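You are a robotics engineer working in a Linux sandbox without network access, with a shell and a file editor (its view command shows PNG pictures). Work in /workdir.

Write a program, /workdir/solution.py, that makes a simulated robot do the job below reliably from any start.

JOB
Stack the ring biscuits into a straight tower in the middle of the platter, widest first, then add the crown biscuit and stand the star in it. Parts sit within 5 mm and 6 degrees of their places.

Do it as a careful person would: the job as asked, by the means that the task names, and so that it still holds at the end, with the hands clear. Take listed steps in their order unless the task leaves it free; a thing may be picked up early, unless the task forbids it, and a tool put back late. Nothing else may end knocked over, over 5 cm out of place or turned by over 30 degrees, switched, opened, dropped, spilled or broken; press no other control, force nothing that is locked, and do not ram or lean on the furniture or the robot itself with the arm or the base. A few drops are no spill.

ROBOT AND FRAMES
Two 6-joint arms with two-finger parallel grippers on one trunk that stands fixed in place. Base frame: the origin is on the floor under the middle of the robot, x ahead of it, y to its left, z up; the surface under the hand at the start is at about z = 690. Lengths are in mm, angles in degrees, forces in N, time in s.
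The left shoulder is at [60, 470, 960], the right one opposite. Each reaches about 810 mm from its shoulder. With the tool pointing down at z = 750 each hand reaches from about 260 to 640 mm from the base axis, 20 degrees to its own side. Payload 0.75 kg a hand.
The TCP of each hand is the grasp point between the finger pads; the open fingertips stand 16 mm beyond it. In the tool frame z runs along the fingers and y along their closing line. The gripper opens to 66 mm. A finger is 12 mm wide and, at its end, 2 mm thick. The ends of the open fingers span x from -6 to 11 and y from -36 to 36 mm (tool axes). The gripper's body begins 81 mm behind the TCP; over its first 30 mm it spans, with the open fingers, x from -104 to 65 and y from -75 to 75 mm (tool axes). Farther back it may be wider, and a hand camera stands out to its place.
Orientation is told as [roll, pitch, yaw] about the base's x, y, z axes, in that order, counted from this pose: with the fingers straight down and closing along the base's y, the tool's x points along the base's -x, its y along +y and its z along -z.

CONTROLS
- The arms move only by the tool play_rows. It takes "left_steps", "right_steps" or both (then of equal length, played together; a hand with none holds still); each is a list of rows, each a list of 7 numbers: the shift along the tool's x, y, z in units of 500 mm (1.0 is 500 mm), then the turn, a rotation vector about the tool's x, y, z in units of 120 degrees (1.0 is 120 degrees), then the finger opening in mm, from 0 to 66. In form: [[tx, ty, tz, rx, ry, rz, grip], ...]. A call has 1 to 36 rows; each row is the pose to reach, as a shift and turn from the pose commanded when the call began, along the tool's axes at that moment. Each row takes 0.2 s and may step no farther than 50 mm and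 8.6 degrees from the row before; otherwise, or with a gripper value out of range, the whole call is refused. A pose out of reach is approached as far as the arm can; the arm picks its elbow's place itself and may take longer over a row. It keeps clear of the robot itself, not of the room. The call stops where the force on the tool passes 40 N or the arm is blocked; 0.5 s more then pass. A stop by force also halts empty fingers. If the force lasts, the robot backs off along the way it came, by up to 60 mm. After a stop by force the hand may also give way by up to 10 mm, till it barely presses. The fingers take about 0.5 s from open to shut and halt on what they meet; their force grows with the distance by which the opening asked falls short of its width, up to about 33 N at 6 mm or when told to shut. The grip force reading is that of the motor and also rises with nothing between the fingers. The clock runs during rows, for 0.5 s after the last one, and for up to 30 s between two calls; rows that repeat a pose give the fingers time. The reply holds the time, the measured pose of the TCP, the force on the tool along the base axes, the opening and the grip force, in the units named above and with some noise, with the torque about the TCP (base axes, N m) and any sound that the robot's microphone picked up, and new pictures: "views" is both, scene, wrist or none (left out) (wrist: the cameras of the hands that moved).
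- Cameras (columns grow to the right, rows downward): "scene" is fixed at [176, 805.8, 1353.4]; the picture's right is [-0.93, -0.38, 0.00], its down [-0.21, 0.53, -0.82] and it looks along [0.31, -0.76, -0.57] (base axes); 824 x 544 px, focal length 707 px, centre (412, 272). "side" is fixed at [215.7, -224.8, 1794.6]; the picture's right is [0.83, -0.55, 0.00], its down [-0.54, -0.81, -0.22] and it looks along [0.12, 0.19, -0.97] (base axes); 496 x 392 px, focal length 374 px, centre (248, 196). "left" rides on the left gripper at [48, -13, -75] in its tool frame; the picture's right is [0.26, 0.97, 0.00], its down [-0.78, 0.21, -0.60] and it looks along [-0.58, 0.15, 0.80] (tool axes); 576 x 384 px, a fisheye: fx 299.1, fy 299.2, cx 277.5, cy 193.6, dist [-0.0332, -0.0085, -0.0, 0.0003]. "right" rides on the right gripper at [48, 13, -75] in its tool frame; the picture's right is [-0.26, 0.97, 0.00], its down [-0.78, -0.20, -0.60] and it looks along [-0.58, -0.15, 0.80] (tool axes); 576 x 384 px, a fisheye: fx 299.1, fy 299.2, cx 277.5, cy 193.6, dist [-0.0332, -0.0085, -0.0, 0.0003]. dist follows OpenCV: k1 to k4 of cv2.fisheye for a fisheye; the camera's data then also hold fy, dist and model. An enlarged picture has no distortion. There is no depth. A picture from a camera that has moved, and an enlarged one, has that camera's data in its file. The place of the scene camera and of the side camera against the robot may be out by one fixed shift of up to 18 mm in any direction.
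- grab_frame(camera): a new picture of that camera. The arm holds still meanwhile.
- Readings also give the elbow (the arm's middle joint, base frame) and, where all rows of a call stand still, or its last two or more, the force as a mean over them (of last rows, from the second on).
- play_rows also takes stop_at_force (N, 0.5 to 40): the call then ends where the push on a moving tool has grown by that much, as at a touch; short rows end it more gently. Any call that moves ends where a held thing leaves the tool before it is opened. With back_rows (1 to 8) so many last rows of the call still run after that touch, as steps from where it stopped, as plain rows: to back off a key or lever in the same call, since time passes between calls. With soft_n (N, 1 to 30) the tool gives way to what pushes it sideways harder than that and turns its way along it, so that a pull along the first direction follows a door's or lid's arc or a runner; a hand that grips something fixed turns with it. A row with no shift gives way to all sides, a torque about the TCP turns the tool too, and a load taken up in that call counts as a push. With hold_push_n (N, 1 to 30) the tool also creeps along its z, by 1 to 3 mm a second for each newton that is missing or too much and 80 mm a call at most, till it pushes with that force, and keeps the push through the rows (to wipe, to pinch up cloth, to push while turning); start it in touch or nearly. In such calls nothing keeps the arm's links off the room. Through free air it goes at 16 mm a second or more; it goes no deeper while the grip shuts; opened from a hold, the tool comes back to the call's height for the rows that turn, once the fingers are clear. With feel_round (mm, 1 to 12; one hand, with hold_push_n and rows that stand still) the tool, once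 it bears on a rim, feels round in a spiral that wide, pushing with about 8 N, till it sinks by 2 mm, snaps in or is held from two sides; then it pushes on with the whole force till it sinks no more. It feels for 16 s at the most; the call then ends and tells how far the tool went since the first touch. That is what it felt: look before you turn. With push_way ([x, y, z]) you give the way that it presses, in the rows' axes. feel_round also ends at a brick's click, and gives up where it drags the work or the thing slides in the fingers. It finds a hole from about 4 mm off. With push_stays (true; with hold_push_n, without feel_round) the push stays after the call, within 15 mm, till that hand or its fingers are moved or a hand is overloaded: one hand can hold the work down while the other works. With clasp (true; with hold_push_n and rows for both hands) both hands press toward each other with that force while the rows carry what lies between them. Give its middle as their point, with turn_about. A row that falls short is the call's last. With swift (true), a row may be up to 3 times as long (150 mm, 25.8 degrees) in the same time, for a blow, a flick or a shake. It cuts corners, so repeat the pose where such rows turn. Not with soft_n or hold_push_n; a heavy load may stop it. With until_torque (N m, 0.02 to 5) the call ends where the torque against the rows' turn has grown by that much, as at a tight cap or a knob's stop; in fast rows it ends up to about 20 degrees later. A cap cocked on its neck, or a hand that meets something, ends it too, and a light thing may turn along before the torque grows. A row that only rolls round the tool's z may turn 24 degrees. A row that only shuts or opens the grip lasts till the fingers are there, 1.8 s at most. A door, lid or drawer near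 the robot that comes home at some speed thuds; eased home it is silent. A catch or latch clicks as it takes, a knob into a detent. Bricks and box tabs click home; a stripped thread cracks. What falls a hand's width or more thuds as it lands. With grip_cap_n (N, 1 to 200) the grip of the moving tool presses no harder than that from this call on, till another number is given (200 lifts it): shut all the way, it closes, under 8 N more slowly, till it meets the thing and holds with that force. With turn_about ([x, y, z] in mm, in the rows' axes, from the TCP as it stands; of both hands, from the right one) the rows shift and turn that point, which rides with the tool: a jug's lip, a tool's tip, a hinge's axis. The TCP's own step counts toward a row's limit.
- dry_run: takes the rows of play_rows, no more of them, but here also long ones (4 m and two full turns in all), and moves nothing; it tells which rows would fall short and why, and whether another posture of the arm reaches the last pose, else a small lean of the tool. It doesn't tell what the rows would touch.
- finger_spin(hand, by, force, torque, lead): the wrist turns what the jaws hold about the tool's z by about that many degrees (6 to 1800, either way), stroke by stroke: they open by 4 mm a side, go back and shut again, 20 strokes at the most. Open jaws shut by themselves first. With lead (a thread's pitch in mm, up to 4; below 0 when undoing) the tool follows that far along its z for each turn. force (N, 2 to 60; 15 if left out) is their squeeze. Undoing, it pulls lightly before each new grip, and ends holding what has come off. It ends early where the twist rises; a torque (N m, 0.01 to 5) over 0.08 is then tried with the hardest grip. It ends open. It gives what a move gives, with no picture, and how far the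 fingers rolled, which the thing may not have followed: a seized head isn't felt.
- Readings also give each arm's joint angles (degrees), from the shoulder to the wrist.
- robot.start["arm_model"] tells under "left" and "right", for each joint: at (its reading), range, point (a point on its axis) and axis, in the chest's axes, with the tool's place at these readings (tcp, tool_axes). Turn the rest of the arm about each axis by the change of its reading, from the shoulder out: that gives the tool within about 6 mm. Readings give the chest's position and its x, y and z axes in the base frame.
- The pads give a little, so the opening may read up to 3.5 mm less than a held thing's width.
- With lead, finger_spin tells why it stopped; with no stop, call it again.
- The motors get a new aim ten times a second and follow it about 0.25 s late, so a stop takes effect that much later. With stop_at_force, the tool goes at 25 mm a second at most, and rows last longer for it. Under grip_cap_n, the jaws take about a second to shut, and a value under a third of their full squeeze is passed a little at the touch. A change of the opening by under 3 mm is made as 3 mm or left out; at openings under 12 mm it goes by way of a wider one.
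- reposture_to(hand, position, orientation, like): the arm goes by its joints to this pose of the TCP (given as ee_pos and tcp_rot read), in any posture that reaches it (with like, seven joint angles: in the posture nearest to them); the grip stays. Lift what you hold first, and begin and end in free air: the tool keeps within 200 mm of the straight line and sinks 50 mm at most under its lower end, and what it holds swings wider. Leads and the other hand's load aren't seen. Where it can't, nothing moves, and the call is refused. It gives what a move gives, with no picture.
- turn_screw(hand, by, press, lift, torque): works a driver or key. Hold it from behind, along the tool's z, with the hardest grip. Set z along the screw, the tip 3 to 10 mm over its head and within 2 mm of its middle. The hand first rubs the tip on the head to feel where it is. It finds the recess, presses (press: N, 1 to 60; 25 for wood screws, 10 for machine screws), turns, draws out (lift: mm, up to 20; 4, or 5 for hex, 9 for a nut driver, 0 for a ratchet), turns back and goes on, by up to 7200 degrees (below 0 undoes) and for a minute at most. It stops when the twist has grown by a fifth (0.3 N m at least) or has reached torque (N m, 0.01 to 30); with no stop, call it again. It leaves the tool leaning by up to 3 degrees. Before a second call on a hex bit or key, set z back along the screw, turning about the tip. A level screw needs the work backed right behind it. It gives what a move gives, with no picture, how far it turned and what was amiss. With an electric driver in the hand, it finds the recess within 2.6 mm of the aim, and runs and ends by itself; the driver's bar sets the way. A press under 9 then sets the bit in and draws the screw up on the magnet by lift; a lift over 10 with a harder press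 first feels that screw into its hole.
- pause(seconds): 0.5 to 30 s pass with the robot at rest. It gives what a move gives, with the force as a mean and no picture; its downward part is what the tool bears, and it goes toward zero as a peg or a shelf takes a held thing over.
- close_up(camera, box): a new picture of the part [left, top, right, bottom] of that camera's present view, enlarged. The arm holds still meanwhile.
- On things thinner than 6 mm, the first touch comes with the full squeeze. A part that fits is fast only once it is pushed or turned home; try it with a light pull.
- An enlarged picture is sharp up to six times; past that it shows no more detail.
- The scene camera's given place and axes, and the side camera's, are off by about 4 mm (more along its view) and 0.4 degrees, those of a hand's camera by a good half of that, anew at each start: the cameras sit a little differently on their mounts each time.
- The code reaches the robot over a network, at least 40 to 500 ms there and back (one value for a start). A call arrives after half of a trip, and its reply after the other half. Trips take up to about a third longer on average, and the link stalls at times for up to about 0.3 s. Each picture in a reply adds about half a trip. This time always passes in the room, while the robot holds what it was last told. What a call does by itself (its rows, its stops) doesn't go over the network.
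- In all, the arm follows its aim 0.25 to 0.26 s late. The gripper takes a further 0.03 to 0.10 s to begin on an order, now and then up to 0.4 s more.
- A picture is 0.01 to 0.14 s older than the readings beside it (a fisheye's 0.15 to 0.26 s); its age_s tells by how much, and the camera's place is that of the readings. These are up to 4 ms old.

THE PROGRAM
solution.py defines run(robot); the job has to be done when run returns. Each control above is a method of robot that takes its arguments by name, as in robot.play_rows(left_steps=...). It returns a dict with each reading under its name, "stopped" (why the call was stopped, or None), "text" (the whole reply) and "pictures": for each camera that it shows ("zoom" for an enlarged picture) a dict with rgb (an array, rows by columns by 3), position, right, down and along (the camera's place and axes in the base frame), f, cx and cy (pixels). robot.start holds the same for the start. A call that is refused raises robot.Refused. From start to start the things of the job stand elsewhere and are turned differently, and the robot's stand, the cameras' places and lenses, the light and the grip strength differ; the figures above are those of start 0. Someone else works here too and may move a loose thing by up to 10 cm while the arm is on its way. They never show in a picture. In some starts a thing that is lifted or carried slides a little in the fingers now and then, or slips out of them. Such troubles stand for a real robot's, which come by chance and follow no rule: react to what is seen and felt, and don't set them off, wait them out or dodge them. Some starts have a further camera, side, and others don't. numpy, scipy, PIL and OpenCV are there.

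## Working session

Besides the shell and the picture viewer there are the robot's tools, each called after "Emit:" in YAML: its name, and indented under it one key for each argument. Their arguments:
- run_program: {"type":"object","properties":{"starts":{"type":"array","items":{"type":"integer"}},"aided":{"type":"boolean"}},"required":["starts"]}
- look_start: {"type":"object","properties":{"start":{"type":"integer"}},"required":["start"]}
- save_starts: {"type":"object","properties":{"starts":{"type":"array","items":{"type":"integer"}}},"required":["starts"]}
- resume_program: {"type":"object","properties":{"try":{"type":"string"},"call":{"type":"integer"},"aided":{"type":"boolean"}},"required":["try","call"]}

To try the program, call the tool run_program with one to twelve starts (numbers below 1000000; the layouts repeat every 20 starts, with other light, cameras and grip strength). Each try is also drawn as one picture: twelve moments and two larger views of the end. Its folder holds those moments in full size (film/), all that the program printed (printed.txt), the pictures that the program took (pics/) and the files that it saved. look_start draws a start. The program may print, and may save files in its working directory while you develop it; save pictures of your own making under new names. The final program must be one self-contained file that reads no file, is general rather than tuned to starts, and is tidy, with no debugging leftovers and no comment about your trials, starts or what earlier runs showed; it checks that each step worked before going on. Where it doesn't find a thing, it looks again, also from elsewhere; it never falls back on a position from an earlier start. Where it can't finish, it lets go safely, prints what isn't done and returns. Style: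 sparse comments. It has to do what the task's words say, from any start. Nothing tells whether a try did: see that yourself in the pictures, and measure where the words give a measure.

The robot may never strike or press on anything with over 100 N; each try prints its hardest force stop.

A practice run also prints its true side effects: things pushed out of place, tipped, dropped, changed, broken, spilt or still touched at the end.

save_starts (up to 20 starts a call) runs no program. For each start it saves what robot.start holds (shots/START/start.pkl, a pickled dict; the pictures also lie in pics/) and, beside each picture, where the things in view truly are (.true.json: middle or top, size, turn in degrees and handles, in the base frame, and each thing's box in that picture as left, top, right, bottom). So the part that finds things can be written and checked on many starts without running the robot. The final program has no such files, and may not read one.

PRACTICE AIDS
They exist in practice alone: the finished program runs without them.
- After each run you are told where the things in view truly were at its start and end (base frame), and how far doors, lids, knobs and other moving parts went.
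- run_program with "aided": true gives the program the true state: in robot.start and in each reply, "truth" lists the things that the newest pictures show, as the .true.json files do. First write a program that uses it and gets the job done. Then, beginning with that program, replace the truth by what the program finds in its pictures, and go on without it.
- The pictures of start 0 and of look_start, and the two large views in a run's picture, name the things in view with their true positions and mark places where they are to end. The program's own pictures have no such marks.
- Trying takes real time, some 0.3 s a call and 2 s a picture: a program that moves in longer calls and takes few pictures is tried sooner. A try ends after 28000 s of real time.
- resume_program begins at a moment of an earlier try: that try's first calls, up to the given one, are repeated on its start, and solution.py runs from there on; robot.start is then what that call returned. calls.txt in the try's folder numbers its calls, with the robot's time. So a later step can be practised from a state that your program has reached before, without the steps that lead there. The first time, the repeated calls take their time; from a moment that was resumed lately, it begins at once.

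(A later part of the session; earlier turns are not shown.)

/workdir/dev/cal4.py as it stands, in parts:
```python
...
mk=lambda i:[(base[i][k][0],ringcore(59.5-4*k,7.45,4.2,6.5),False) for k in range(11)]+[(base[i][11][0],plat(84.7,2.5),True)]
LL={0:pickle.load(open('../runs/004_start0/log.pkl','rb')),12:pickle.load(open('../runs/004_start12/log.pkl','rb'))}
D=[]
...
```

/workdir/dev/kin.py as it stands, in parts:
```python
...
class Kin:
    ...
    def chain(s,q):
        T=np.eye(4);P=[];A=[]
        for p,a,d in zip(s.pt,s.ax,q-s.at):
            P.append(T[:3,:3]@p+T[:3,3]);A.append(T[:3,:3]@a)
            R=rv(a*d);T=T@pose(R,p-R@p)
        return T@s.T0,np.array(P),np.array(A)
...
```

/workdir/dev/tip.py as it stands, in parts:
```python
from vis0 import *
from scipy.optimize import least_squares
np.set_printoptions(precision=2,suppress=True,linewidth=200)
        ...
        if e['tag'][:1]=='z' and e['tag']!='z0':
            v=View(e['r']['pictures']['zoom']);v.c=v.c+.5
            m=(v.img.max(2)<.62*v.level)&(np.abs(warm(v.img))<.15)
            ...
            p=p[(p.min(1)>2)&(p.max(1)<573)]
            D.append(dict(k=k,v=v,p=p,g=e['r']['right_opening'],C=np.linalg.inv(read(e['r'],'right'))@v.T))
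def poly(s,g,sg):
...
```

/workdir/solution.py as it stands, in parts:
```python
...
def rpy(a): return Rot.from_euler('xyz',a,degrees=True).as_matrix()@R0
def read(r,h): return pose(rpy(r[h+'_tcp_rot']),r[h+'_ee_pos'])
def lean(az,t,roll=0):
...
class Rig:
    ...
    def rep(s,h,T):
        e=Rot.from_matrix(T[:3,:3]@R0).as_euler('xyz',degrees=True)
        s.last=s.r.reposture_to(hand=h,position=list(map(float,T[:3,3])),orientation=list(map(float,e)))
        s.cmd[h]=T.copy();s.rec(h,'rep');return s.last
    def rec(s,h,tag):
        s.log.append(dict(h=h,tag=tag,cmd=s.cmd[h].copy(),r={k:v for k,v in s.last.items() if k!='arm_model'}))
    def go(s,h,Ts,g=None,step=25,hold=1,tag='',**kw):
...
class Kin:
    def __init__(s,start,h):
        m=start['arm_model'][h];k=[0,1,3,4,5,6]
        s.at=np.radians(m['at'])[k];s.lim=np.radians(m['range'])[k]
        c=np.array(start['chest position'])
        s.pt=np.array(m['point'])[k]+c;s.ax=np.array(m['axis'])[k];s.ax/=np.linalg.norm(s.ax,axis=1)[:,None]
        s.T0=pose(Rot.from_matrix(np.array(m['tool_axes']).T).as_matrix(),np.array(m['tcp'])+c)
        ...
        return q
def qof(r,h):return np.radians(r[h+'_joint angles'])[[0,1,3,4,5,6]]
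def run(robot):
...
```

View /workdir/dev/a.png

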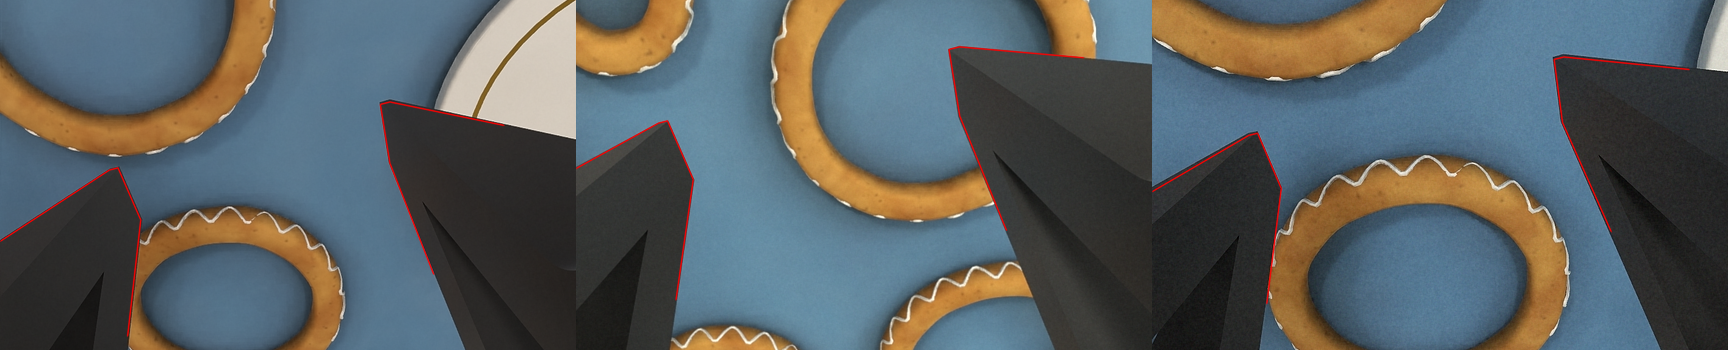

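```bash
cd /workdir/dev
cat > fr.py <<'EOF'
from cal1 import *
D=pickle.load(open('cal4.pkl','rb'))
def load(K,q):
    F,P,A=K.chain(q);t=lambda p,j:np.cross(p-P[j],[0,0,-1])@A[j]/300
    return np.array([[t(P[2],1),t(P[4],1),t(F[:3,3],1)],[0,t(P[4],2),t(F[:3,3],2)],[0,0,t(F[:3,3],3)],[0,0,t(F[:3,3],4)]])
for j in range(6):
  for i in(0,12):
    for h in('left','right'):
        d=[a for a in D if a['i']==i and a['h']==h and abs(a['dq'][j])>np.radians(.8)]
        e=np.degrees([a['q'][j]-a['qc'][j] for a in d]);s=np.sign([a['dq'][j] for a in d])
        l=np.array([load(a['K'],a['q'])[j-1]@([.4,.8,.2] if j==1 else [0,.8,.2] if j==2 else [0,0,1]) if 1<=j<=4 else 0 for a in d])
        X=np.c_[l,-s,-s*np.abs(l)] if j in(1,2) else np.c_[l,-s]
        b=np.linalg.lstsq(X,e,rcond=None)[0];print('J',j+1,i,h[0],len(d),b,'res %.2f'%(e-X@b).std(),'load %.2f..%.2f'%(l.min(),l.max()))
d=[a for a in D if a['i']==0 and a['h']=='left']
for a in d[:10]:print(np.degrees(a['dq']).round(1),np.degrees(a['q']-a['qc']))
EOF
python3 fr.py
```

```text
J 1 0 l 44 [0.   0.17] res 0.06 load 0.00..0.00
J 1 0 r 44 [0.   0.28] res 0.07 load 0.00..0.00
J 1 12 l 44 [0.   0.32] res 0.09 load 0.00..0.00
J 1 12 r 44 [0.   0.25] res 0.07 load 0.00..0.00
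J 2 0 l 32 [0.63 0.06 0.36] res 0.08 load 1.43..2.16
J 2 0 r 33 [0.61 0.4  0.18] res 0.12 load 1.29..2.35
J 2 12 l 35 [0.6  0.6  0.06] res 0.09 load 1.48..2.38
J 2 12 r 36 [0.65 0.39 0.16] res 0.10 load 1.65..2.42
J 3 0 l 44 [0.63 0.43 0.01] res 0.16 load 0.69..1.03
J 3 0 r 44 [ 0.73  1.   -0.66] res 0.24 load 0.76..1.02
J 3 12 l 43 [ 0.61  1.09 -0.78] res 0.21 load 0.79..1.02
J 3 12 r 44 [ 0.49  0.63 -0.28] res 0.21 load 0.80..1.04
J 4 0 l 44 [0.55 0.09] res 0.21 load -0.16..0.16
J 4 0 r 44 [0.91 0.11] res 0.16 load -0.14..0.17
J 4 12 l 44 [1.38 0.1 ] res 0.21 load -0.12..0.18
J 4 12 r 44 [0.64 0.07] res 0.18 load -0.13..0.19
J 5 0 l 44 [0.43 0.14] res 0.19 load -0.01..0.34
J 5 0 r 44 [0.36 0.16] res 0.20 load -0.01..0.33
J 5 12 l 44 [0.63 0.1 ] res 0.19 load -0.02..0.30
J 5 12 r 44 [0.7 0.1] res 0.22 load -0.02..0.35
J 6 0 l 44 [0.   0.25] res 0.28 load 0.00..0.00
J 6 0 r 44 [0.   0.24] res 0.18 load 0.00..0.00
J 6 12 l 44 [0.   0.17] res 0.24 load 0.00..0.00
J 6 12 r 44 [0.   0.18] res 0.22 load 0.00..0.00
[-2.8 -0.7  1.3 -2.7  3.2 -2.4] [ 0.1   2.4  -0.14  0.16  0.21  0.3 ]
[ 2.7  0.9 -1.8  2.9 -2.4  2.5] [-0.26  0.62  0.97  0.06  0.26 -0.28]
[ 2.6 -0.8  1.5 -2.6  3.1 -2.4] [-0.34  2.06  0.1   0.1   0.18  0.04]
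[-2.8  1.  -1.4  3.  -2.9  2.4] [ 0.13  0.42  1.18 -0.12  0.05 -0.38]
[-2.8 -0.7  1.4  3.1  3.1 -2.8] [0.17 2.23 0.02 0.03 0.11 0.21]
[ 2.6  1.1 -1.9 -2.7 -2.8  2.5] [-0.29  0.48  0.99  0.15  0.09 -0.26]
[-2.7 -1.   2.  -3.   2.9  3.1] [ 0.1   2.09  0.14  0.25  0.02 -0.23]
[ 2.8  0.9 -1.7  3.  -2.4 -2.6] [-0.19  0.49  0.89  0.02  0.31  0.19]
[-2.7 -1.6  2.2  2.8  2.2 -2.7] [ 0.18  1.45  0.32 -0.11 -0.34  0.14]
[ 2.6  1.2 -1.7 -2.9 -2.7  2.3] [-0.27  0.32  0.92  0.03  0.04 -0.47]
```

```bash
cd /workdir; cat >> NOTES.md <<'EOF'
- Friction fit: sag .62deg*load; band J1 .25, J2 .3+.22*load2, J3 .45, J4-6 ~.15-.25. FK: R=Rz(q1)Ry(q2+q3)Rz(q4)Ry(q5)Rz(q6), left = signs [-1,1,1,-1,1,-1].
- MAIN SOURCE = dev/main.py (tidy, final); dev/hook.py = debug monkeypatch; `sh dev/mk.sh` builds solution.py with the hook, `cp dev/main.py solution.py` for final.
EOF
cat > dev/main.py <<'EOF'
"""Stack the ring biscuits on the platter, add the crown and stand the star in it.

Outlines seen by the hand cameras feed one Kalman filter that holds the poses of the parts and
the errors of both arms. Grasps and moves are planned in that corrected frame (mm, radians).
"""
import cv2
import numpy as np
from scipy.optimize import least_squares
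from scipy.spatial.transform import Rotation

DEG = np.pi / 180
BOARD = 702.0
STAND_EDGE, STAND_TOP = 186.0, 850.0
REACH = 592.0
OPEN = 66.0
SQUEEZE = 12.0
DOUGH, PALE, RED = range(3)

FINGER_OUTLINE = np.array([[8.35, 11.9, -4], [4.95, 1.5, 16], [4.95, 0.12, 16],
                           [-4.95, 0.12, 16], [-11.55, 1.7, -4]])
FINGER = np.array([[5, 0, 16], [-5, 0, 16], [5, 2, 16], [-5, 2, 16], [7, 7, 6], [-8, 7, 6], [7, 0, 6],
                   [-8, 0, 6], [10, 12, -10], [-14, 12, -10], [22, 18, -35], [-22, 18, -35]], float)
BODY = np.array([[x, y, z] for xs, ys, zs in (
    ((-18, 18), (-75, -38, 0, 38, 75), (-81, -105)), ((35, 63), (-26, 0, 26), (-66, -100)),
    ((-115, -70), (-25, 25), (-98, -150)), ((-30, 45), (-35, 35), (-130, -170, -220)))
    for x in xs for y in ys for z in zs], float)


class Trouble(Exception):
    """A step did not work; the job looks again and retries."""


def turn(vector):
    return Rotation.from_rotvec(vector).as_matrix()


def euler(order, *angles):
    angles = np.stack(np.broadcast_arrays(*angles), -1)
    flat = Rotation.from_euler(order, angles.reshape(-1, len(order))).as_matrix()
    return flat.reshape(angles.shape[:-1] + (3, 3))


def frame(rotation=np.eye(3), place=(0, 0, 0)):
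    place = np.asarray(place, float)
    pose = np.zeros(np.broadcast_shapes(rotation.shape[:-2], place.shape[:-1]) + (4, 4))
    pose[..., :3, :3], pose[..., :3, 3], pose[..., 3, 3] = rotation, place, 1
    return pose


def spin(angle):
    return frame(euler('Z', angle))


def nudge(six):
    return frame(turn(six[..., 3:]), six[..., :3])


def raised(pose, height):
    pose = pose.copy()
    pose[..., 2, 3] += height
    return pose


def apply(pose, points):
    return points @ np.swapaxes(pose[..., :3, :3], -1, -2) + pose[..., None, :3, 3]


def difference(a, b):
    """Shift and rotation vector, in base axes, that lead from pose a to pose b."""
    rotation = b[..., :3, :3] @ np.swapaxes(a[..., :3, :3], -1, -2)
    return np.concatenate([b[..., :3, 3] - a[..., :3, 3], Rotation.from_matrix(rotation).as_rotvec()], -1)


def tool_axes(yaw, lean):
    """Fingers down and closing sideways, their tips leaning towards the yaw direction."""
    return euler('ZY', yaw, np.pi - np.asarray(lean))


def circle(radius, height, count=36):
    angle = np.arange(count) * 2 * np.pi / count
    return np.c_[radius * np.cos(angle), radius * np.sin(angle), np.full(count, height)]


def fingers(shape, opening):
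    one = shape + [0, opening / 2, 0]
    return np.vstack([one, one * [1, -1, 1]])


def rounded_box(a, b, radius):
    a, b = a + radius, b + radius
    return np.hypot(np.maximum(a, 0), np.maximum(b, 0)) + np.minimum(np.maximum(a, b), 0) - radius


inv = np.linalg.inv
norm = np.linalg.norm


def warmth(colour):
    return (colour[..., 0] - colour[..., 2]) / (colour[..., 0] + colour[..., 2] + 20)


def camera_pose(picture):
    axes = np.c_[picture['right'], picture['down'], picture['along']]
    return frame(Rotation.from_matrix(axes).as_matrix(), picture['position'])


class View:
    """One picture: its colour classes and the outline points between them, as rays."""

    def __init__(self, picture):
        self.focal = np.array([picture['f'], picture.get('fy', picture['f'])])
        self.centre = np.array([picture['cx'], picture['cy']])
        self.dist = picture.get('dist')
        self.image = image = cv2.GaussianBlur(picture['rgb'].astype(np.float32), (0, 0), 0.7)
        red, green, blue = np.moveaxis(image, 2, 0)
        warm, light = warmth(image), image.mean(2)
        self.blue = (warm < -0.13) & (blue > 50)
        self.level = np.median(light[self.blue]) if self.blue.sum() > 2000 else 125.0
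        self.dough = (warm > 0.2) & (green - blue > 0.25 * (red - blue))
        self.red = (warm > 0.2) & (green - blue < 0.2 * (red - blue))
        self.pale = (np.abs(warm) < 0.11) & (light > 1.15 * self.level)
        self.dark = (image.max(2) < 0.62 * self.level) & (np.abs(warm) < 0.15)

        found = []
        spot, normal, inner, outer = self.trace(self.dough)
        backed = (warmth(outer) < -0.12) | (warmth(outer) < 0.14) & (outer.mean(1) > 0.8 * self.level)
        keep = (warmth(inner) > 0.28) & backed
        found.append((spot[keep], normal[keep], DOUGH))
        spot, normal, inner, outer = self.trace(self.blue)
        keep = (warmth(inner) < -0.16) & (np.abs(warmth(outer)) < 0.1) & (outer.mean(1) > 0.8 * self.level)
        found.append((spot[keep], -normal[keep], PALE))
        self.spot = np.vstack([f[0] for f in found])
        self.kind = np.concatenate([np.full(len(f[0]), f[2]) for f in found])
        self.ray = self.rays(self.spot)
        across = self.rays(self.spot + np.vstack([f[1] for f in found])) - self.ray
        self.pixel = norm(across, axis=1)
        self.outward = across / self.pixel[:, None]

    def trace(self, mask, tone=warmth):
        """Sub-pixel points on the border of a mask, their normals and the colours on both sides."""
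        mask = mask.astype(np.uint8)
        lines = [c[:, 0] for c in cv2.findContours(mask, cv2.RETR_LIST, cv2.CHAIN_APPROX_NONE)[0] if len(c) > 20]
        spot = np.vstack(lines + [np.zeros((1, 2), int)])[::2]
        spot = spot[(spot > 5).all(1) & (spot < np.array(mask.shape[::-1]) - 6).all(1)][:30000]
        if not len(spot):
            return np.zeros((0, 2)), np.zeros((0, 2)), np.zeros((0, 3)), np.zeros((0, 3))
        soft = cv2.GaussianBlur(mask.astype(np.float32), (0, 0), 1.6)
        normal = -np.dstack([cv2.Sobel(soft, -1, 1, 0), cv2.Sobel(soft, -1, 0, 1)])[spot[:, 1], spot[:, 0]]
        normal /= norm(normal, axis=1)[:, None] + 1e-9
        steps = np.arange(-3, 4.6, 0.5)
        line = (spot[:, None] + normal[:, None] * steps[:, None]).astype(np.float32)
        colour = cv2.remap(self.image, line[..., 0], line[..., 1], cv2.INTER_LINEAR)
        inner, outer = colour[:, :3].mean(1), colour[:, -3:].mean(1)
        side = (tone(colour) - tone((inner + outer) / 2)[:, None]) * np.sign(tone(inner) - tone(outer))[:, None]
        first = np.maximum(np.argmax(side < 0, 1), 1)
        before, after = side[np.arange(len(spot)), [first - 1, first]]
        clean = (before >= 0) & (after < 0) & (np.diff(side < 0).sum(1) == 1) & normal.any(1)
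        spot = spot + normal * (steps[first - 1] + 0.5 * before / (before - after + 1e-9))[:, None]
        return spot[clean], normal[clean], inner[clean], outer[clean]

    def bend(self, angle):
        if self.dist is None:
            return np.tan(angle)
        return angle * (1 + np.polyval([*self.dist[::-1], 0], angle ** 2))

    def rays(self, spots):
        flat = (spots - self.centre) / self.focal
        radius = norm(flat, axis=1) + 1e-9
        angle = np.arctan(radius)
        if self.dist is not None:
            for _ in range(10):
                angle += radius - self.bend(angle)
        return np.c_[flat * (np.sin(angle) / radius)[:, None], np.cos(angle)]

    def project(self, camera, points):
        local = apply(inv(camera), points)
        radius = norm(local[:, :2], axis=1) + 1e-9
        angle = np.minimum(np.arctan2(radius, local[:, 2]), 1.4)
        return self.centre + self.focal * local[:, :2] * (self.bend(angle) / radius)[:, None]

    def sample(self, mask, camera, points):
        column, row = np.round(self.project(camera, points)).astype(int).T
        inside = (column >= 0) & (row >= 0) & (column < mask.shape[1]) & (row < mask.shape[0])
        return mask[row * inside, column * inside] & inside


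class Plan:
    """A view seen from straight above, on a level plane, in cells of 2 mm."""
    CELL = 2.0
    GRID = np.stack(np.meshgrid(np.arange(100, 850, CELL), np.arange(-700, 700, CELL), indexing='ij'), -1)

    def __init__(self, view, camera, height):
        self.points = np.c_[self.GRID.reshape(-1, 2), np.full(self.GRID.size // 2, height)]
        steep = norm(self.points[:, :2] - camera[:2, 3], axis=1) < 2.2 * (camera[2, 3] - height)
        self.spots = view.project(camera, self.points).astype(np.float32)
        self.spots[~steep] = -1

    def layer(self, mask):
        spots = self.spots.reshape(self.GRID.shape)
        return cv2.remap(mask.astype(np.float32), spots, None, cv2.INTER_LINEAR)

    def band(self, layer, inner, outer):
        """Mean of a layer over a circular band round each cell."""
        axis = np.arange(-int(outer / self.CELL), int(outer / self.CELL) + 1) * self.CELL
        radius = np.hypot(*np.meshgrid(axis, axis))
        kernel = ((radius >= inner) & (radius <= outer)).astype(np.float32)
        return cv2.filter2D(layer, -1, kernel / kernel.sum(), borderType=cv2.BORDER_CONSTANT)

    def peaks(self, score, count, least):
        score, found = score.copy(), []
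        for _ in range(count):
            cell = np.unravel_index(score.argmax(), score.shape)
            if score[cell] > least:
                found.append((float(score[cell]), self.GRID[cell]))
            cv2.circle(score, (int(cell[1]), int(cell[0])), 8, -9, -1)
        return found

    def platter_score(self, view):
        return self.band(self.layer(view.pale), 62, 76) * self.band(self.layer(view.blue), 96, 110)


class Part:
    """A round part: a ring with a rounded wall or, with no hole, a disc."""

    def __init__(self, name, kind, hole, radius, height, top_round, foot_round):
        self.name, self.kind, self.hole, self.radius, self.half = name, kind, hole, radius, height / 2
        self.top_round, self.foot_round = top_round, foot_round
        self.size = np.hypot(radius, self.half)
        self.probes = circle(radius - 7.5, self.half - 4)
        self.hull = np.vstack([circle(radius, z, 16) for z in (-self.half, self.half)])
        self.slot = self.axes = None
        self.known = self.stacked = False
        self.hand = self.grip = None

    def distance(self, points):
        out, z = np.hypot(points[..., 0], points[..., 1]), points[..., 2]
        wall = np.maximum(out - self.radius, self.hole - out) if self.hole else out - self.radius
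        upper = z > min(0, self.half - self.top_round)
        return rounded_box(wall, np.where(upper, z, -z) - self.half, np.where(upper, self.top_round, self.foot_round))

    def graze(self, origin, rays):
        """For each ray: its least distance from the surface, how far out that is, and the normal there."""
        depth = -rays @ origin
        for steps in (np.arange(-self.size, self.size, 3.0), np.linspace(-2.4, 2.4, 9)):
            trial = np.maximum(depth[:, None] + steps, 20)
            gaps = self.distance(origin + trial[..., None] * rays[:, None])
            depth = trial[np.arange(len(rays)), gaps.argmin(1)]
        near = (origin + depth[:, None] * rays)[:, None]
        normal = self.distance(near + 0.4 * np.eye(3)) - self.distance(near - 0.4 * np.eye(3))
        normal -= rays * (normal * rays).sum(1)[:, None]
        return gaps.min(1), depth, normal / (norm(normal, axis=1)[:, None] + 1e-9)

    def grasps(self):
        """Tool poses in the part's frame, each with the opening to come in with and a cost."""
        found = []
        for lean in np.arange(-25, 36, 5) * DEG:
            axes, slope = tool_axes(0, lean), abs(np.sin(lean))
            ahead, level = 4.5 * np.sin(lean), 2.5 + 5 * slope - self.half
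            if 2 * self.radius < OPEN - 10:
                holds = [(0, min(OPEN, 2 * self.radius + 14))]
            else:
                inner = np.sqrt(self.hole ** 2 - (6.5 + 5 * slope) ** 2)
                play = min(7, 0.28 * self.hole)
                holds = [(s * (inner + self.radius) / 2, self.radius - inner + 2 * play) for s in (1, -1)]
            for aside, opening in holds:
                pose = frame(axes, np.array([ahead, aside, level]) - 16 * axes[:, 2])
                found.append((pose, opening, ((lean / DEG - 8) / 20) ** 2))
        return found


class Arm:
    """Kinematics of one arm, and moves that allow for the sag and the friction of its joints."""
    SPREAD = np.r_[np.full(6, 2.5 * DEG), np.full(3, 0.3 * DEG), 7, 7, 7, 0.3 * DEG, 0.3 * DEG, 1e-4,
                   np.full(3, 3.5), np.full(3, 0.3 * DEG), np.full(3, 0.5), np.full(3, 0.15 * DEG)]
    OFFSET, FLEX, BASE, MOUNT, JITTER = slice(0, 6), slice(6, 9), slice(9, 15), slice(15, 21), slice(21, 27)
    JOINTS = [0, 1, 3, 4, 5, 6]
    SLACK = np.array([0.025, 0.025, 0.03, 0.08, 0.06, 0.15]) * DEG

    def __init__(self, robot, name):
        self.robot, self.name = robot, name
        self.side = 1 if name == 'left' else -1
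        self.sign = np.array([-self.side, 1, 1, -self.side, 1, -self.side])
        model = robot.start['arm_model'][name]
        shoulder, elbow, wrist = np.array(model['point'])[[1, 3, 5]]
        self.shoulder = shoulder + robot.start['chest position']
        self.links = norm([elbow - shoulder, wrist - elbow, model['tcp'] - wrist], axis=1)
        self.crank = np.arccos((elbow - shoulder)[2] / self.links[0]) * np.sign((elbow - shoulder)[0])
        self.crank -= model['at'][1] * DEG
        self.limits = np.array(model['range'])[self.JOINTS].T * DEG
        self.errors = self.slot = self.command = None
        self.way, self.trim = np.ones(6), np.zeros((2, 6))
        self.grip, self.load = OPEN, None
        self.read(robot.start)
        self.mount = inv(self.reading) @ camera_pose(robot.start['pictures'][name])
        self.eye = self.mount.copy()

    def read(self, reply):
        axes = Rotation.from_euler('xyz', reply[self.name + '_tcp_rot'], degrees=True).as_matrix()
        self.reading = frame(axes @ tool_axes(0, 0), reply[self.name + '_ee_pos'])
        self.opening = reply[self.name + '_opening']
        q = np.array(reply[self.name + '_joint angles'])[self.JOINTS] * DEG * self.sign
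        weight = np.r_[np.full(3, 1 / 0.12), np.full(3, 1 / (0.05 * DEG))]
        pose = self.forward(q)
        slope = difference(pose, self.forward(q + 1e-5 * np.eye(6))).T / 1e-5 * weight[:, None]
        miss = difference(pose, self.reading) * weight
        self.q = q + np.linalg.solve(slope.T @ slope + np.eye(6) / (0.04 * DEG) ** 2, slope.T @ miss)

    def points(self, q):
        """Elbow, wrist and tool axes."""
        q = np.moveaxis(q, -1, 0)
        elbow = self.shoulder + self.links[0] * euler('ZY', q[0], q[1] + self.crank)[..., 2]
        forearm = euler('ZY', q[0], q[1] + q[2])
        return elbow, elbow + self.links[1] * forearm[..., 2], forearm @ euler('ZYZ', *q[3:])

    def forward(self, q):
        _, wrist, axes = self.points(q)
        return frame(axes, wrist + self.links[2] * axes[..., 2])

    def backward(self, pose):
        upper, lower, hand = self.links
        x, y, z = np.moveaxis(pose[..., :3, 3] - hand * pose[..., :3, 2] - self.shoulder, -1, 0)
        bend = np.arccos(np.clip((x * x + y * y + z * z - upper ** 2 - lower ** 2) / (2 * upper * lower), -1, 0.975))
        rise = np.arctan2(np.hypot(x, y), z) - np.arctan2(lower * np.sin(bend), upper + lower * np.cos(bend))
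        yaw = np.arctan2(y, x)
        w = np.swapaxes(euler('ZY', yaw, rise + bend), -1, -2) @ pose[..., :3, :3]
        return np.stack([yaw, rise - self.crank, bend + self.crank, np.arctan2(w[..., 1, 2], w[..., 0, 2]),
                         np.arccos(np.clip(w[..., 2, 2], -1, 1)), np.arctan2(w[..., 2, 1], -w[..., 2, 0])], -1)

    def weight(self, q):
        """Gravity load on each joint, in rough units."""
        elbow, wrist, axes = self.points(q)
        ahead = np.stack([np.cos(q[..., 0]), np.sin(q[..., 0]), 0 * q[..., 0]], -1)
        upper, lower, hand = [(v * ahead).sum(-1) / 300 for v in
                              (elbow - self.shoulder, wrist - elbow, self.links[2] * axes[..., 2])]
        none = 0 * upper
        return np.stack([none, 1.4 * upper + lower + 0.2 * hand, lower + 0.2 * hand, none, hand, none], -1)

    def bias(self, q, errors):
        flex = np.zeros(errors.shape[:-1] + (6,))
        flex[..., [1, 2, 4]] = errors[..., self.FLEX]
        return errors[..., self.OFFSET] + flex * self.weight(q)

    def ends(self, errors):
        base = frame(place=self.shoulder) @ nudge(errors[..., self.BASE]) @ frame(place=-self.shoulder)
        return base, self.mount @ nudge(errors[..., self.MOUNT]) @ nudge(errors[..., self.JITTER])

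    def camera(self, q=None, errors=None):
        q, errors = self.q if q is None else q, self.errors if errors is None else errors
        base, mount = self.ends(errors)
        return base @ self.forward(q + self.bias(q, errors)) @ mount

    def tool(self, q=None):
        """The true pose of the fingers."""
        return self.camera(q) @ inv(self.eye)

    def solve(self, pose):
        base, mount = self.ends(self.errors)
        q = self.backward(inv(base) @ pose @ self.eye @ inv(mount))
        return q - self.bias(q - self.errors[self.OFFSET], self.errors)

    def strain(self, q):
        """Cost of postures; infinite beyond reach and near the joints' limits."""
        span = norm(self.points(q + self.errors[self.OFFSET])[1] - self.shoulder, axis=-1)
        within = ((q > self.limits[0] + 6 * DEG) & (q < self.limits[1] - 6 * DEG)).all(-1)
        cost = (np.maximum(span - 560, 0) / 30) ** 2 + (q[..., 5] / 2) ** 2 + (q[..., 3] / 1.5) ** 2
        return np.where(within & (span < REACH) & (q[..., 4] > 15 * DEG), cost, np.inf)

    def anchor(self):
        """Give an absolute command, so that later relative rows start from a known pose."""
        pose = self.forward(self.q - 0.62 * DEG * self.weight(self.q))
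        angles = Rotation.from_matrix(pose[:3, :3] @ tool_axes(0, 0)).as_euler('xyz', degrees=True)
        self.command = pose
        try:
            self.read(self.robot.reposture_to(hand=self.name, position=pose[:3, 3].tolist(),
                                              orientation=angles.tolist()))
        except self.robot.Refused:
            return False
        return True

    def send(self, poses, **options):
        even, last = [], self.command
        for pose in poses:
            step = difference(last, pose)
            count = int(max(norm(step[:3]) / 48, norm(step[3:]) / (8.2 * DEG))) + 1
            even += [frame(turn(step[3:] * s) @ last[:3, :3], last[:3, 3] + step[:3] * s)
                     for s in np.arange(1, count + 1) / count]
            last = pose
        for first in range(0, len(even), 36):
            batch = np.array(even[first:first + 36])
            steps = difference(np.eye(4), inv(self.command) @ batch) / np.repeat([500, 120 * DEG], 3)
            rows = np.c_[steps, np.full(len(steps), self.grip)].tolist()
            reply = self.robot.play_rows(**{self.name + '_steps': rows}, **options)
            self.command = batch[-1]
            self.read(reply)
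            if reply['stopped']:
                self.command = self.forward(self.q - 0.62 * DEG * self.weight(self.q))
                raise Trouble(f"the {self.name} arm stopped: {reply['stopped']}")
        return reply

    def follow(self, path, learn=0.3):
        """Play joint angles, each led by the friction it has to overcome."""
        weight = self.weight(path)
        band = np.array([0.22, 0.26, 0.42, 0.15, 0.12, 0.2]) + weight * [0, 0.2, 0, 0, 0, 0]
        last, asked, aims = self.q, np.zeros(6, bool), []
        for q, load, width in zip(path, weight, band):
            moves = np.abs(q - last) > self.SLACK
            self.way = np.where(moves, np.sign(q - last), self.way)
            last, asked = np.where(moves, q, last), asked | moves
            edge = (self.way > 0).astype(int), np.arange(6)
            aims.append(q - 0.62 * DEG * load + self.way * (width * DEG + self.trim[edge]))
        before = self.q
        self.send(self.forward(np.array(aims + aims[-1:])))
        short = (path[-1] - self.q) * self.way
        stuck = (np.abs(self.q - before) < self.SLACK) & (short > self.SLACK)
        self.trim[edge] += asked * learn * (np.clip(short, -0.4 * DEG, 0.4 * DEG) + stuck * 0.06 * DEG)
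        self.trim = np.clip(self.trim, -0.4 * DEG, 0.6 * DEG)

    def glide(self, pose, pace=8.0):
        """A straight move of the true tool that slows towards its end."""
        start = self.tool()
        step = difference(start, pose)
        count = int(1.6 * max(norm(step[:3]) / pace, norm(step[3:]) / (0.25 * pace * DEG))) + 2
        share = np.sin(np.arange(1, count + 1) / count * np.pi / 2)[:, None] ** 1.5
        self.follow(self.solve(frame(turn(share * step[3:]) @ start[:3, :3], start[:3, 3] + share * step[:3])), 0.6)

    def miss(self, pose):
        step = difference(self.tool(), pose)
        return max(norm(step[:3]), 50 * norm(step[3:]))

    def settle(self, pose, within=0.6, tries=6):
        for _ in range(tries):
            if self.miss(pose) < within:
                break
            self.follow(self.solve(pose)[None], 0.8)
        return self.miss(pose)

    def set_grip(self, opening):
        self.grip = opening
        self.send([self.command] * 3, grip_cap_n=SQUEEZE)


class World:
    """Kalman filter over the errors of the arms and the poses of the parts."""

    def __init__(self, arms, parts):
        self.arms, self.parts = arms, parts
        size = len(Arm.SPREAD)
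        self.x = np.zeros(size * len(arms) + 6 * len(parts))
        self.cover = np.diag(np.r_[np.tile(Arm.SPREAD, len(arms)), np.ones(6 * len(parts))] ** 2)
        for n, arm in enumerate(arms):
            arm.slot = np.arange(n * size, (n + 1) * size)
            arm.errors = self.x[n * size:(n + 1) * size]
        for n, part in enumerate(parts):
            part.slot, part.axes = size * len(arms) + 6 * n + np.arange(6), np.eye(3)

    def pose(self, part):
        return nudge(self.x[part.slot]) @ frame(part.axes)

    def reset(self, slot, value, spread):
        self.x[slot] = value
        self.cover[slot] = self.cover[:, slot] = 0
        self.cover[slot, slot] = np.square(spread)

    def put(self, part, pose, across, height=0.2, tilt=0.3):
        part.axes, part.known = pose[:3, :3].copy(), True
        self.reset(part.slot, np.r_[pose[:3, 3], 0, 0, 0], [across, across, height] + [tilt * DEG] * 3)

    def loosen(self, part, across):
        self.cover[part.slot[:2], part.slot[:2]] += across ** 2

    def pin(self, slot):
        """Take the present values as exact; this fixes the free origin of the frame."""
        gain = self.cover[:, slot] @ inv(self.cover[np.ix_(slot, slot)] * 1.0001)
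        self.cover -= gain @ self.cover[slot]

    def match(self, view, camera, parts, usable, margin):
        """Give each outline point to the part whose surface its ray passes most closely."""
        rays = view.ray @ camera[:3, :3].T
        owner, gap = np.full(len(rays), -1), np.full(len(rays), 1e3)
        depth, normal = np.full(len(rays), 100.0), np.zeros_like(rays)
        for n, part in enumerate(parts):
            pose = self.pose(part)
            offset = pose[:3, 3] - camera[:3, 3]
            ahead = rays @ offset
            near = np.flatnonzero(usable & (view.kind == part.kind) & (ahead > -part.size)
                                  & (offset @ offset - ahead ** 2 < (part.size + margin) ** 2))
            if len(near):
                g, d, u = part.graze(-offset @ pose[:3, :3], rays[near] @ pose[:3, :3])
                better = g < gap[near]
                near = near[better]
                owner[near], gap[near], depth[near], normal[near] = n, g[better], d[better], u[better] @ pose[:3, :3].T
        agrees = (normal * (view.outward @ camera[:3, :3].T)).sum(1) > 0.4
        return owner, gap, depth, normal, agrees

    def fit(self, view, arm, parts, usable=True):
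        """Iterated, robust filter update from one view."""
        prior, cover, size = self.x.copy(), self.cover, len(self.x)
        margin, doubt = 50.0, None
        for stage in range(14):
            camera = arm.camera()
            if stage % 4 == 0:
                shifted = arm.camera(errors=arm.errors + 1e-5 * np.eye(len(arm.errors)))
                motion = difference(camera, shifted).T / 1e-5
            owner, gap, depth, normal, agrees = self.match(view, camera, parts, usable, margin)
            lever = depth[:, None] * (view.ray @ camera[:3, :3].T)
            information, pull, widest = np.zeros((size, size)), np.zeros(size), 0
            for n, part in enumerate(parts):
                own = (owner == n) & agrees
                if not own.any():
                    continue
                u, slot = normal[own], np.r_[arm.slot, part.slot]
                reach = lever[own] + camera[:3, 3] - self.x[part.slot[:3]]
                slope = np.c_[np.c_[u, np.cross(lever[own], u)] @ motion, -u, -np.cross(reach, u)]
                doubt = ((slope @ cover[np.ix_(slot, slot)]) * slope).sum(1)
                doubt = np.minimum(2 * doubt, 30 ** 2) * 0.45 ** stage
                pixel = view.pixel[own] * depth[own]
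                scale = 0.9 ** 2 + pixel ** 2 + doubt
                weight = np.minimum(pixel, 1) / 6 / (0.35 ** 2 + (0.5 * pixel) ** 2 + doubt / 20)
                weight /= (1 + gap[own] ** 2 / scale) ** 2
                information[np.ix_(slot, slot)] += slope.T @ (slope * weight[:, None])
                pull[slot] -= slope.T @ (weight * gap[own])
                widest = max(widest, scale.max())
            margin = 4 + 3 * np.sqrt(widest)
            after = np.linalg.solve(np.eye(size) + cover @ information, cover)
            step = prior + after @ (pull + information @ (self.x - prior)) - self.x
            self.x += step
            if widest < 9 and stage > 4 and np.abs(step).max() < 0.03:
                break
        self.cover = (after + after.T) / 2

    def support(self, view, arm, part, others=(), usable=True):
        """Outline length that agrees with a part, its share of what lies near it, and the part's share gone round."""
        camera = arm.camera()
        owner, gap, depth, _, agrees = self.match(view, camera, [part, *others], usable, 7)
        pixel = view.pixel * depth
        near = (owner == 0) & (gap < 6)
        good = near & agrees & (np.abs(gap) < 1.0 + pixel)
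        local = apply(inv(self.pose(part)) @ camera, view.ray[good] * depth[good, None])
        sectors = np.unique(np.floor(np.arctan2(local[:, 1], local[:, 0]) / (20 * DEG)))
        return 2 * pixel[good].sum(), pixel[good].sum() / (pixel[near].sum() + 1e-6), len(sectors) / 18

    def denied(self, view, arm, part):
        """Whether the picture shows bare ground where the part is taken to be."""
        camera, pose = arm.camera(), self.pose(part)
        if norm(pose[:3, 3] - camera[:3, 3]) > 420:
            return False
        there, bare = (view.pale, view.blue) if part.kind == PALE else (view.dough, view.blue | view.pale)
        probes = apply(pose, part.probes)
        hits, misses = view.sample(there, camera, probes).sum(), view.sample(bare, camera, probes).sum()
        return misses >= 6 and misses > 0.3 * hits

    def search(self, view, arm, missing):
        """Look for missing biscuits among the outline points that nothing known explains."""
        camera = arm.camera()
        known = [p for p in self.parts if p.known]
        free = self.match(view, camera, known, True, 4)[1] > 2.5
        if (free & (view.kind == DOUGH)).sum() < 25:
            return []
        plan = Plan(view, camera, BOARD + 7)
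        dough, bare = plan.layer(view.dough), plan.layer(view.blue | view.pale)
        for part in known:
            if part.kind == DOUGH and not part.hand and not part.stacked:
                dough[part.distance(apply(inv(self.pose(part)), plan.points)).reshape(dough.shape) < 3] = 0
        guesses = []
        for part in missing:
            score = plan.band(dough - bare, part.hole + 1, part.radius - 1)
            score += 0.5 * plan.band(bare - dough, part.radius + 3, part.radius + 9)
            score += 0.5 * (plan.band(bare - dough, part.hole - 9, part.hole - 3) if part.hole else score / 2)
            guesses += [(value, place, part) for value, place in plan.peaks(score, 3, 0.45)]
        found = []
        for flat in (True, False):
            for _, place, part in sorted(guesses, key=lambda guess: -guess[0]):
                if part.known or any(norm(self.x[p.slot[:2]] - place) < 15 for p in found):
                    continue
                x, cover = self.x.copy(), self.cover.copy()
                spread = (4, 0.2, 0.3) if flat else (8, 6, 15)
                self.put(part, frame(place=[*place, BOARD + part.half]), *spread)
                self.fit(view, arm, [part], free)
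                _, share, around = self.support(view, arm, part, usable=free)
                pose = self.pose(part)
                lowest = apply(pose, part.hull)[:, 2].min()
                part.known = (share > 0.75 and around > 0.6 and BOARD - 17 < lowest < BOARD + 17
                              and not self.denied(view, arm, part))
                self.x[:], self.cover = x, cover
                if part.known:
                    self.put(part, pose if not flat else frame(place=[*pose[:2, 3], BOARD + part.half]), *spread)
                    free &= self.match(view, camera, [part], True, 4)[1] > 2.5
                    found.append(part)
        return found

    def observe(self, view, arm, explore=True):
        """Update everything from a hand camera's view, drop what has gone and look for it."""
        self.reset(arm.slot[Arm.JITTER], 0, Arm.SPREAD[Arm.JITTER])
        self.cover[arm.slot[:6], arm.slot[:6]] += (0.01 * DEG) ** 2
        x, cover = self.x.copy(), self.cover.copy()
        self.fit(view, arm, [p for p in self.parts if p.known])
        if not explore:
            return
        gone = [p for p in self.parts if p.known and not p.hand and self.denied(view, arm, p)]
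        for part in gone:
            part.known = part.stacked = False
        missing = [p for p in self.parts if not p.known and p.kind == DOUGH]
        found = self.search(view, arm, missing) if missing else []
        if gone or found:
            fresh = [(p.slot, self.x[p.slot], np.sqrt(self.cover[p.slot, p.slot])) for p in found]
            self.x[:], self.cover = x, cover
            for entry in fresh:
                self.reset(*entry)
            self.fit(view, arm, [p for p in self.parts if p.known])


class Job:
    def __init__(self, robot):
        self.robot = robot
        self.arms = [Arm(robot, 'left'), Arm(robot, 'right')]
        self.platter = Part('platter', PALE, 0, 84.7, 12, 2.5, 2.5)
        self.biscuits = [Part(f'ring {n + 1}', DOUGH, 52.05 - 4 * n, 66.95 - 4 * n, 13, 4.2, 4.2) for n in range(11)]
        self.biscuits.append(Part('crown', DOUGH, 0, 22.5, 18, 10, 3))
        self.world = World(self.arms, [self.platter, *self.biscuits])
        self.board = np.zeros(Plan.GRID.shape[:2], np.float32)
        self.far_edge = self.middle = None
        self.star_place = None
        self.parked = set()

    # Keeping clear

    def floor(self, points, margin, skip=()):
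        """Height of whatever stands under the points, or within a margin of them."""
        x, y = points[..., 0], points[..., 1]
        height = np.where(x < STAND_EDGE, STAND_TOP, BOARD)
        if self.far_edge is not None:
            leaflet = np.minimum(BOARD + 2 * (x + margin - self.far_edge - 16), 960)
            height = np.where(np.abs(y - self.middle) < 260 + margin, np.maximum(height, leaflet), height)
        tops = [(self.world.pose(p), p) for p in self.world.parts if p.known and not p.hand and p not in skip]
        discs = [(*pose[:2, 3], p.radius, apply(pose, p.hull)[:, 2].max()) for pose, p in tops]
        if self.star_place is not None:
            discs.append((*self.star_place, 22, BOARD + 68))
        for cx, cy, radius, top in discs:
            height = np.where(np.hypot(x - cx, y - cy) < radius + margin, np.maximum(height, top), height)
        return height

    def cost(self, arm, poses, opening, part=None):
        """Cost of standing at these tool poses; infinite where the arm cannot or would touch something."""
        q = arm.solve(poses)
        cost = arm.strain(q)
        fine = np.isfinite(cost)
        poses, q = poses[fine], q[fine]
        body = apply(poses, BODY)
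        room = (body[..., 2] - self.floor(body, 18)).min(-1)
        edge = np.minimum(body[..., 0], apply(arm.forward(q), BODY)[..., 0])
        edge = np.where(body[..., 2] < STAND_TOP + 70, edge, 1e3).min(-1) - STAND_EDGE
        tips = apply(poses, fingers(FINGER, opening))
        free = np.minimum(tips[..., 2] - BOARD + 2, tips[..., 0] - STAND_EDGE).min(-1)
        tips = np.concatenate([tips, tips + [0, 0, 12], tips + [0, 0, 30]], -2)
        for other in self.world.parts:
            if other.known and other is not part and not other.hand:
                pose = self.world.pose(other)
                if len(tips) and norm(poses[:, :3, 3] - pose[:3, 3], axis=1).min() < other.size + 90:
                    free = np.minimum(free, other.distance(apply(inv(pose), tips)).min(-1))
        tight = np.maximum(1 - room / 35, 0) * 2 + np.maximum(1 - edge / 20, 0) * 2 + np.maximum(1 - free / 4, 0) * 3
        cost[fine] += np.where((room > 12) & (edge > 4) & (free > 1.2), tight, np.inf)
        return cost

    def travel(self, arm, pose):
        """Move through the joints to a pose, rising wherever something is in the way."""
        other = self.arms[arm is self.arms[0]]
        self.parked.discard(arm)
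        goal = arm.solve(pose)
        path = arm.tool(np.linspace(arm.q, goal, 50))
        shape = np.vstack([BODY, fingers(FINGER, max(arm.grip, arm.opening))])
        if arm.load:
            shape = np.vstack([shape, apply(arm.load.grip, arm.load.hull)])
        points = apply(path, shape)
        lift = np.maximum(self.floor(points, 16) + 18 - points[..., 2], 0).max(1)
        run = np.r_[0, np.cumsum(norm(np.diff(points[..., :2], axis=0), axis=-1).max(1))]
        lift = (lift - 1.5 * np.maximum(np.abs(run[:, None] - run) - 8, 0)).max(1)
        route = np.vstack([arm.q, arm.solve(raised(path, lift)), goal])
        steps = difference(arm.tool(route[:-1]), arm.tool(route[1:]))
        pace = 20 if arm.load else 30
        rows = np.maximum(norm(steps[:, :3], axis=1) / pace, norm(steps[:, 3:], axis=1) / (0.2 * pace * DEG))
        rows = np.r_[0, np.cumsum(rows + 1e-6)]
        count = int(rows[-1]) + 4
        speed = np.minimum(np.minimum(np.arange(1, count + 1), np.arange(count, 0, -1) * 0.6) / 2, 1)
        at = np.cumsum(speed) / speed.sum() * rows[-1]
        arm.follow(np.stack([np.interp(at, rows, joint) for joint in route.T], -1))
        if arm.miss(pose) > 15:
            raise Trouble(f'the {arm.name} arm fell short')

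    def park(self, arm):
        if arm not in self.parked:
            self.travel(arm, frame(tool_axes(0, 0), [350, arm.side * 450, 980]))
            self.parked.add(arm)

    def use(self, arm):
        self.park(self.arms[arm is self.arms[0]])

    # Looking

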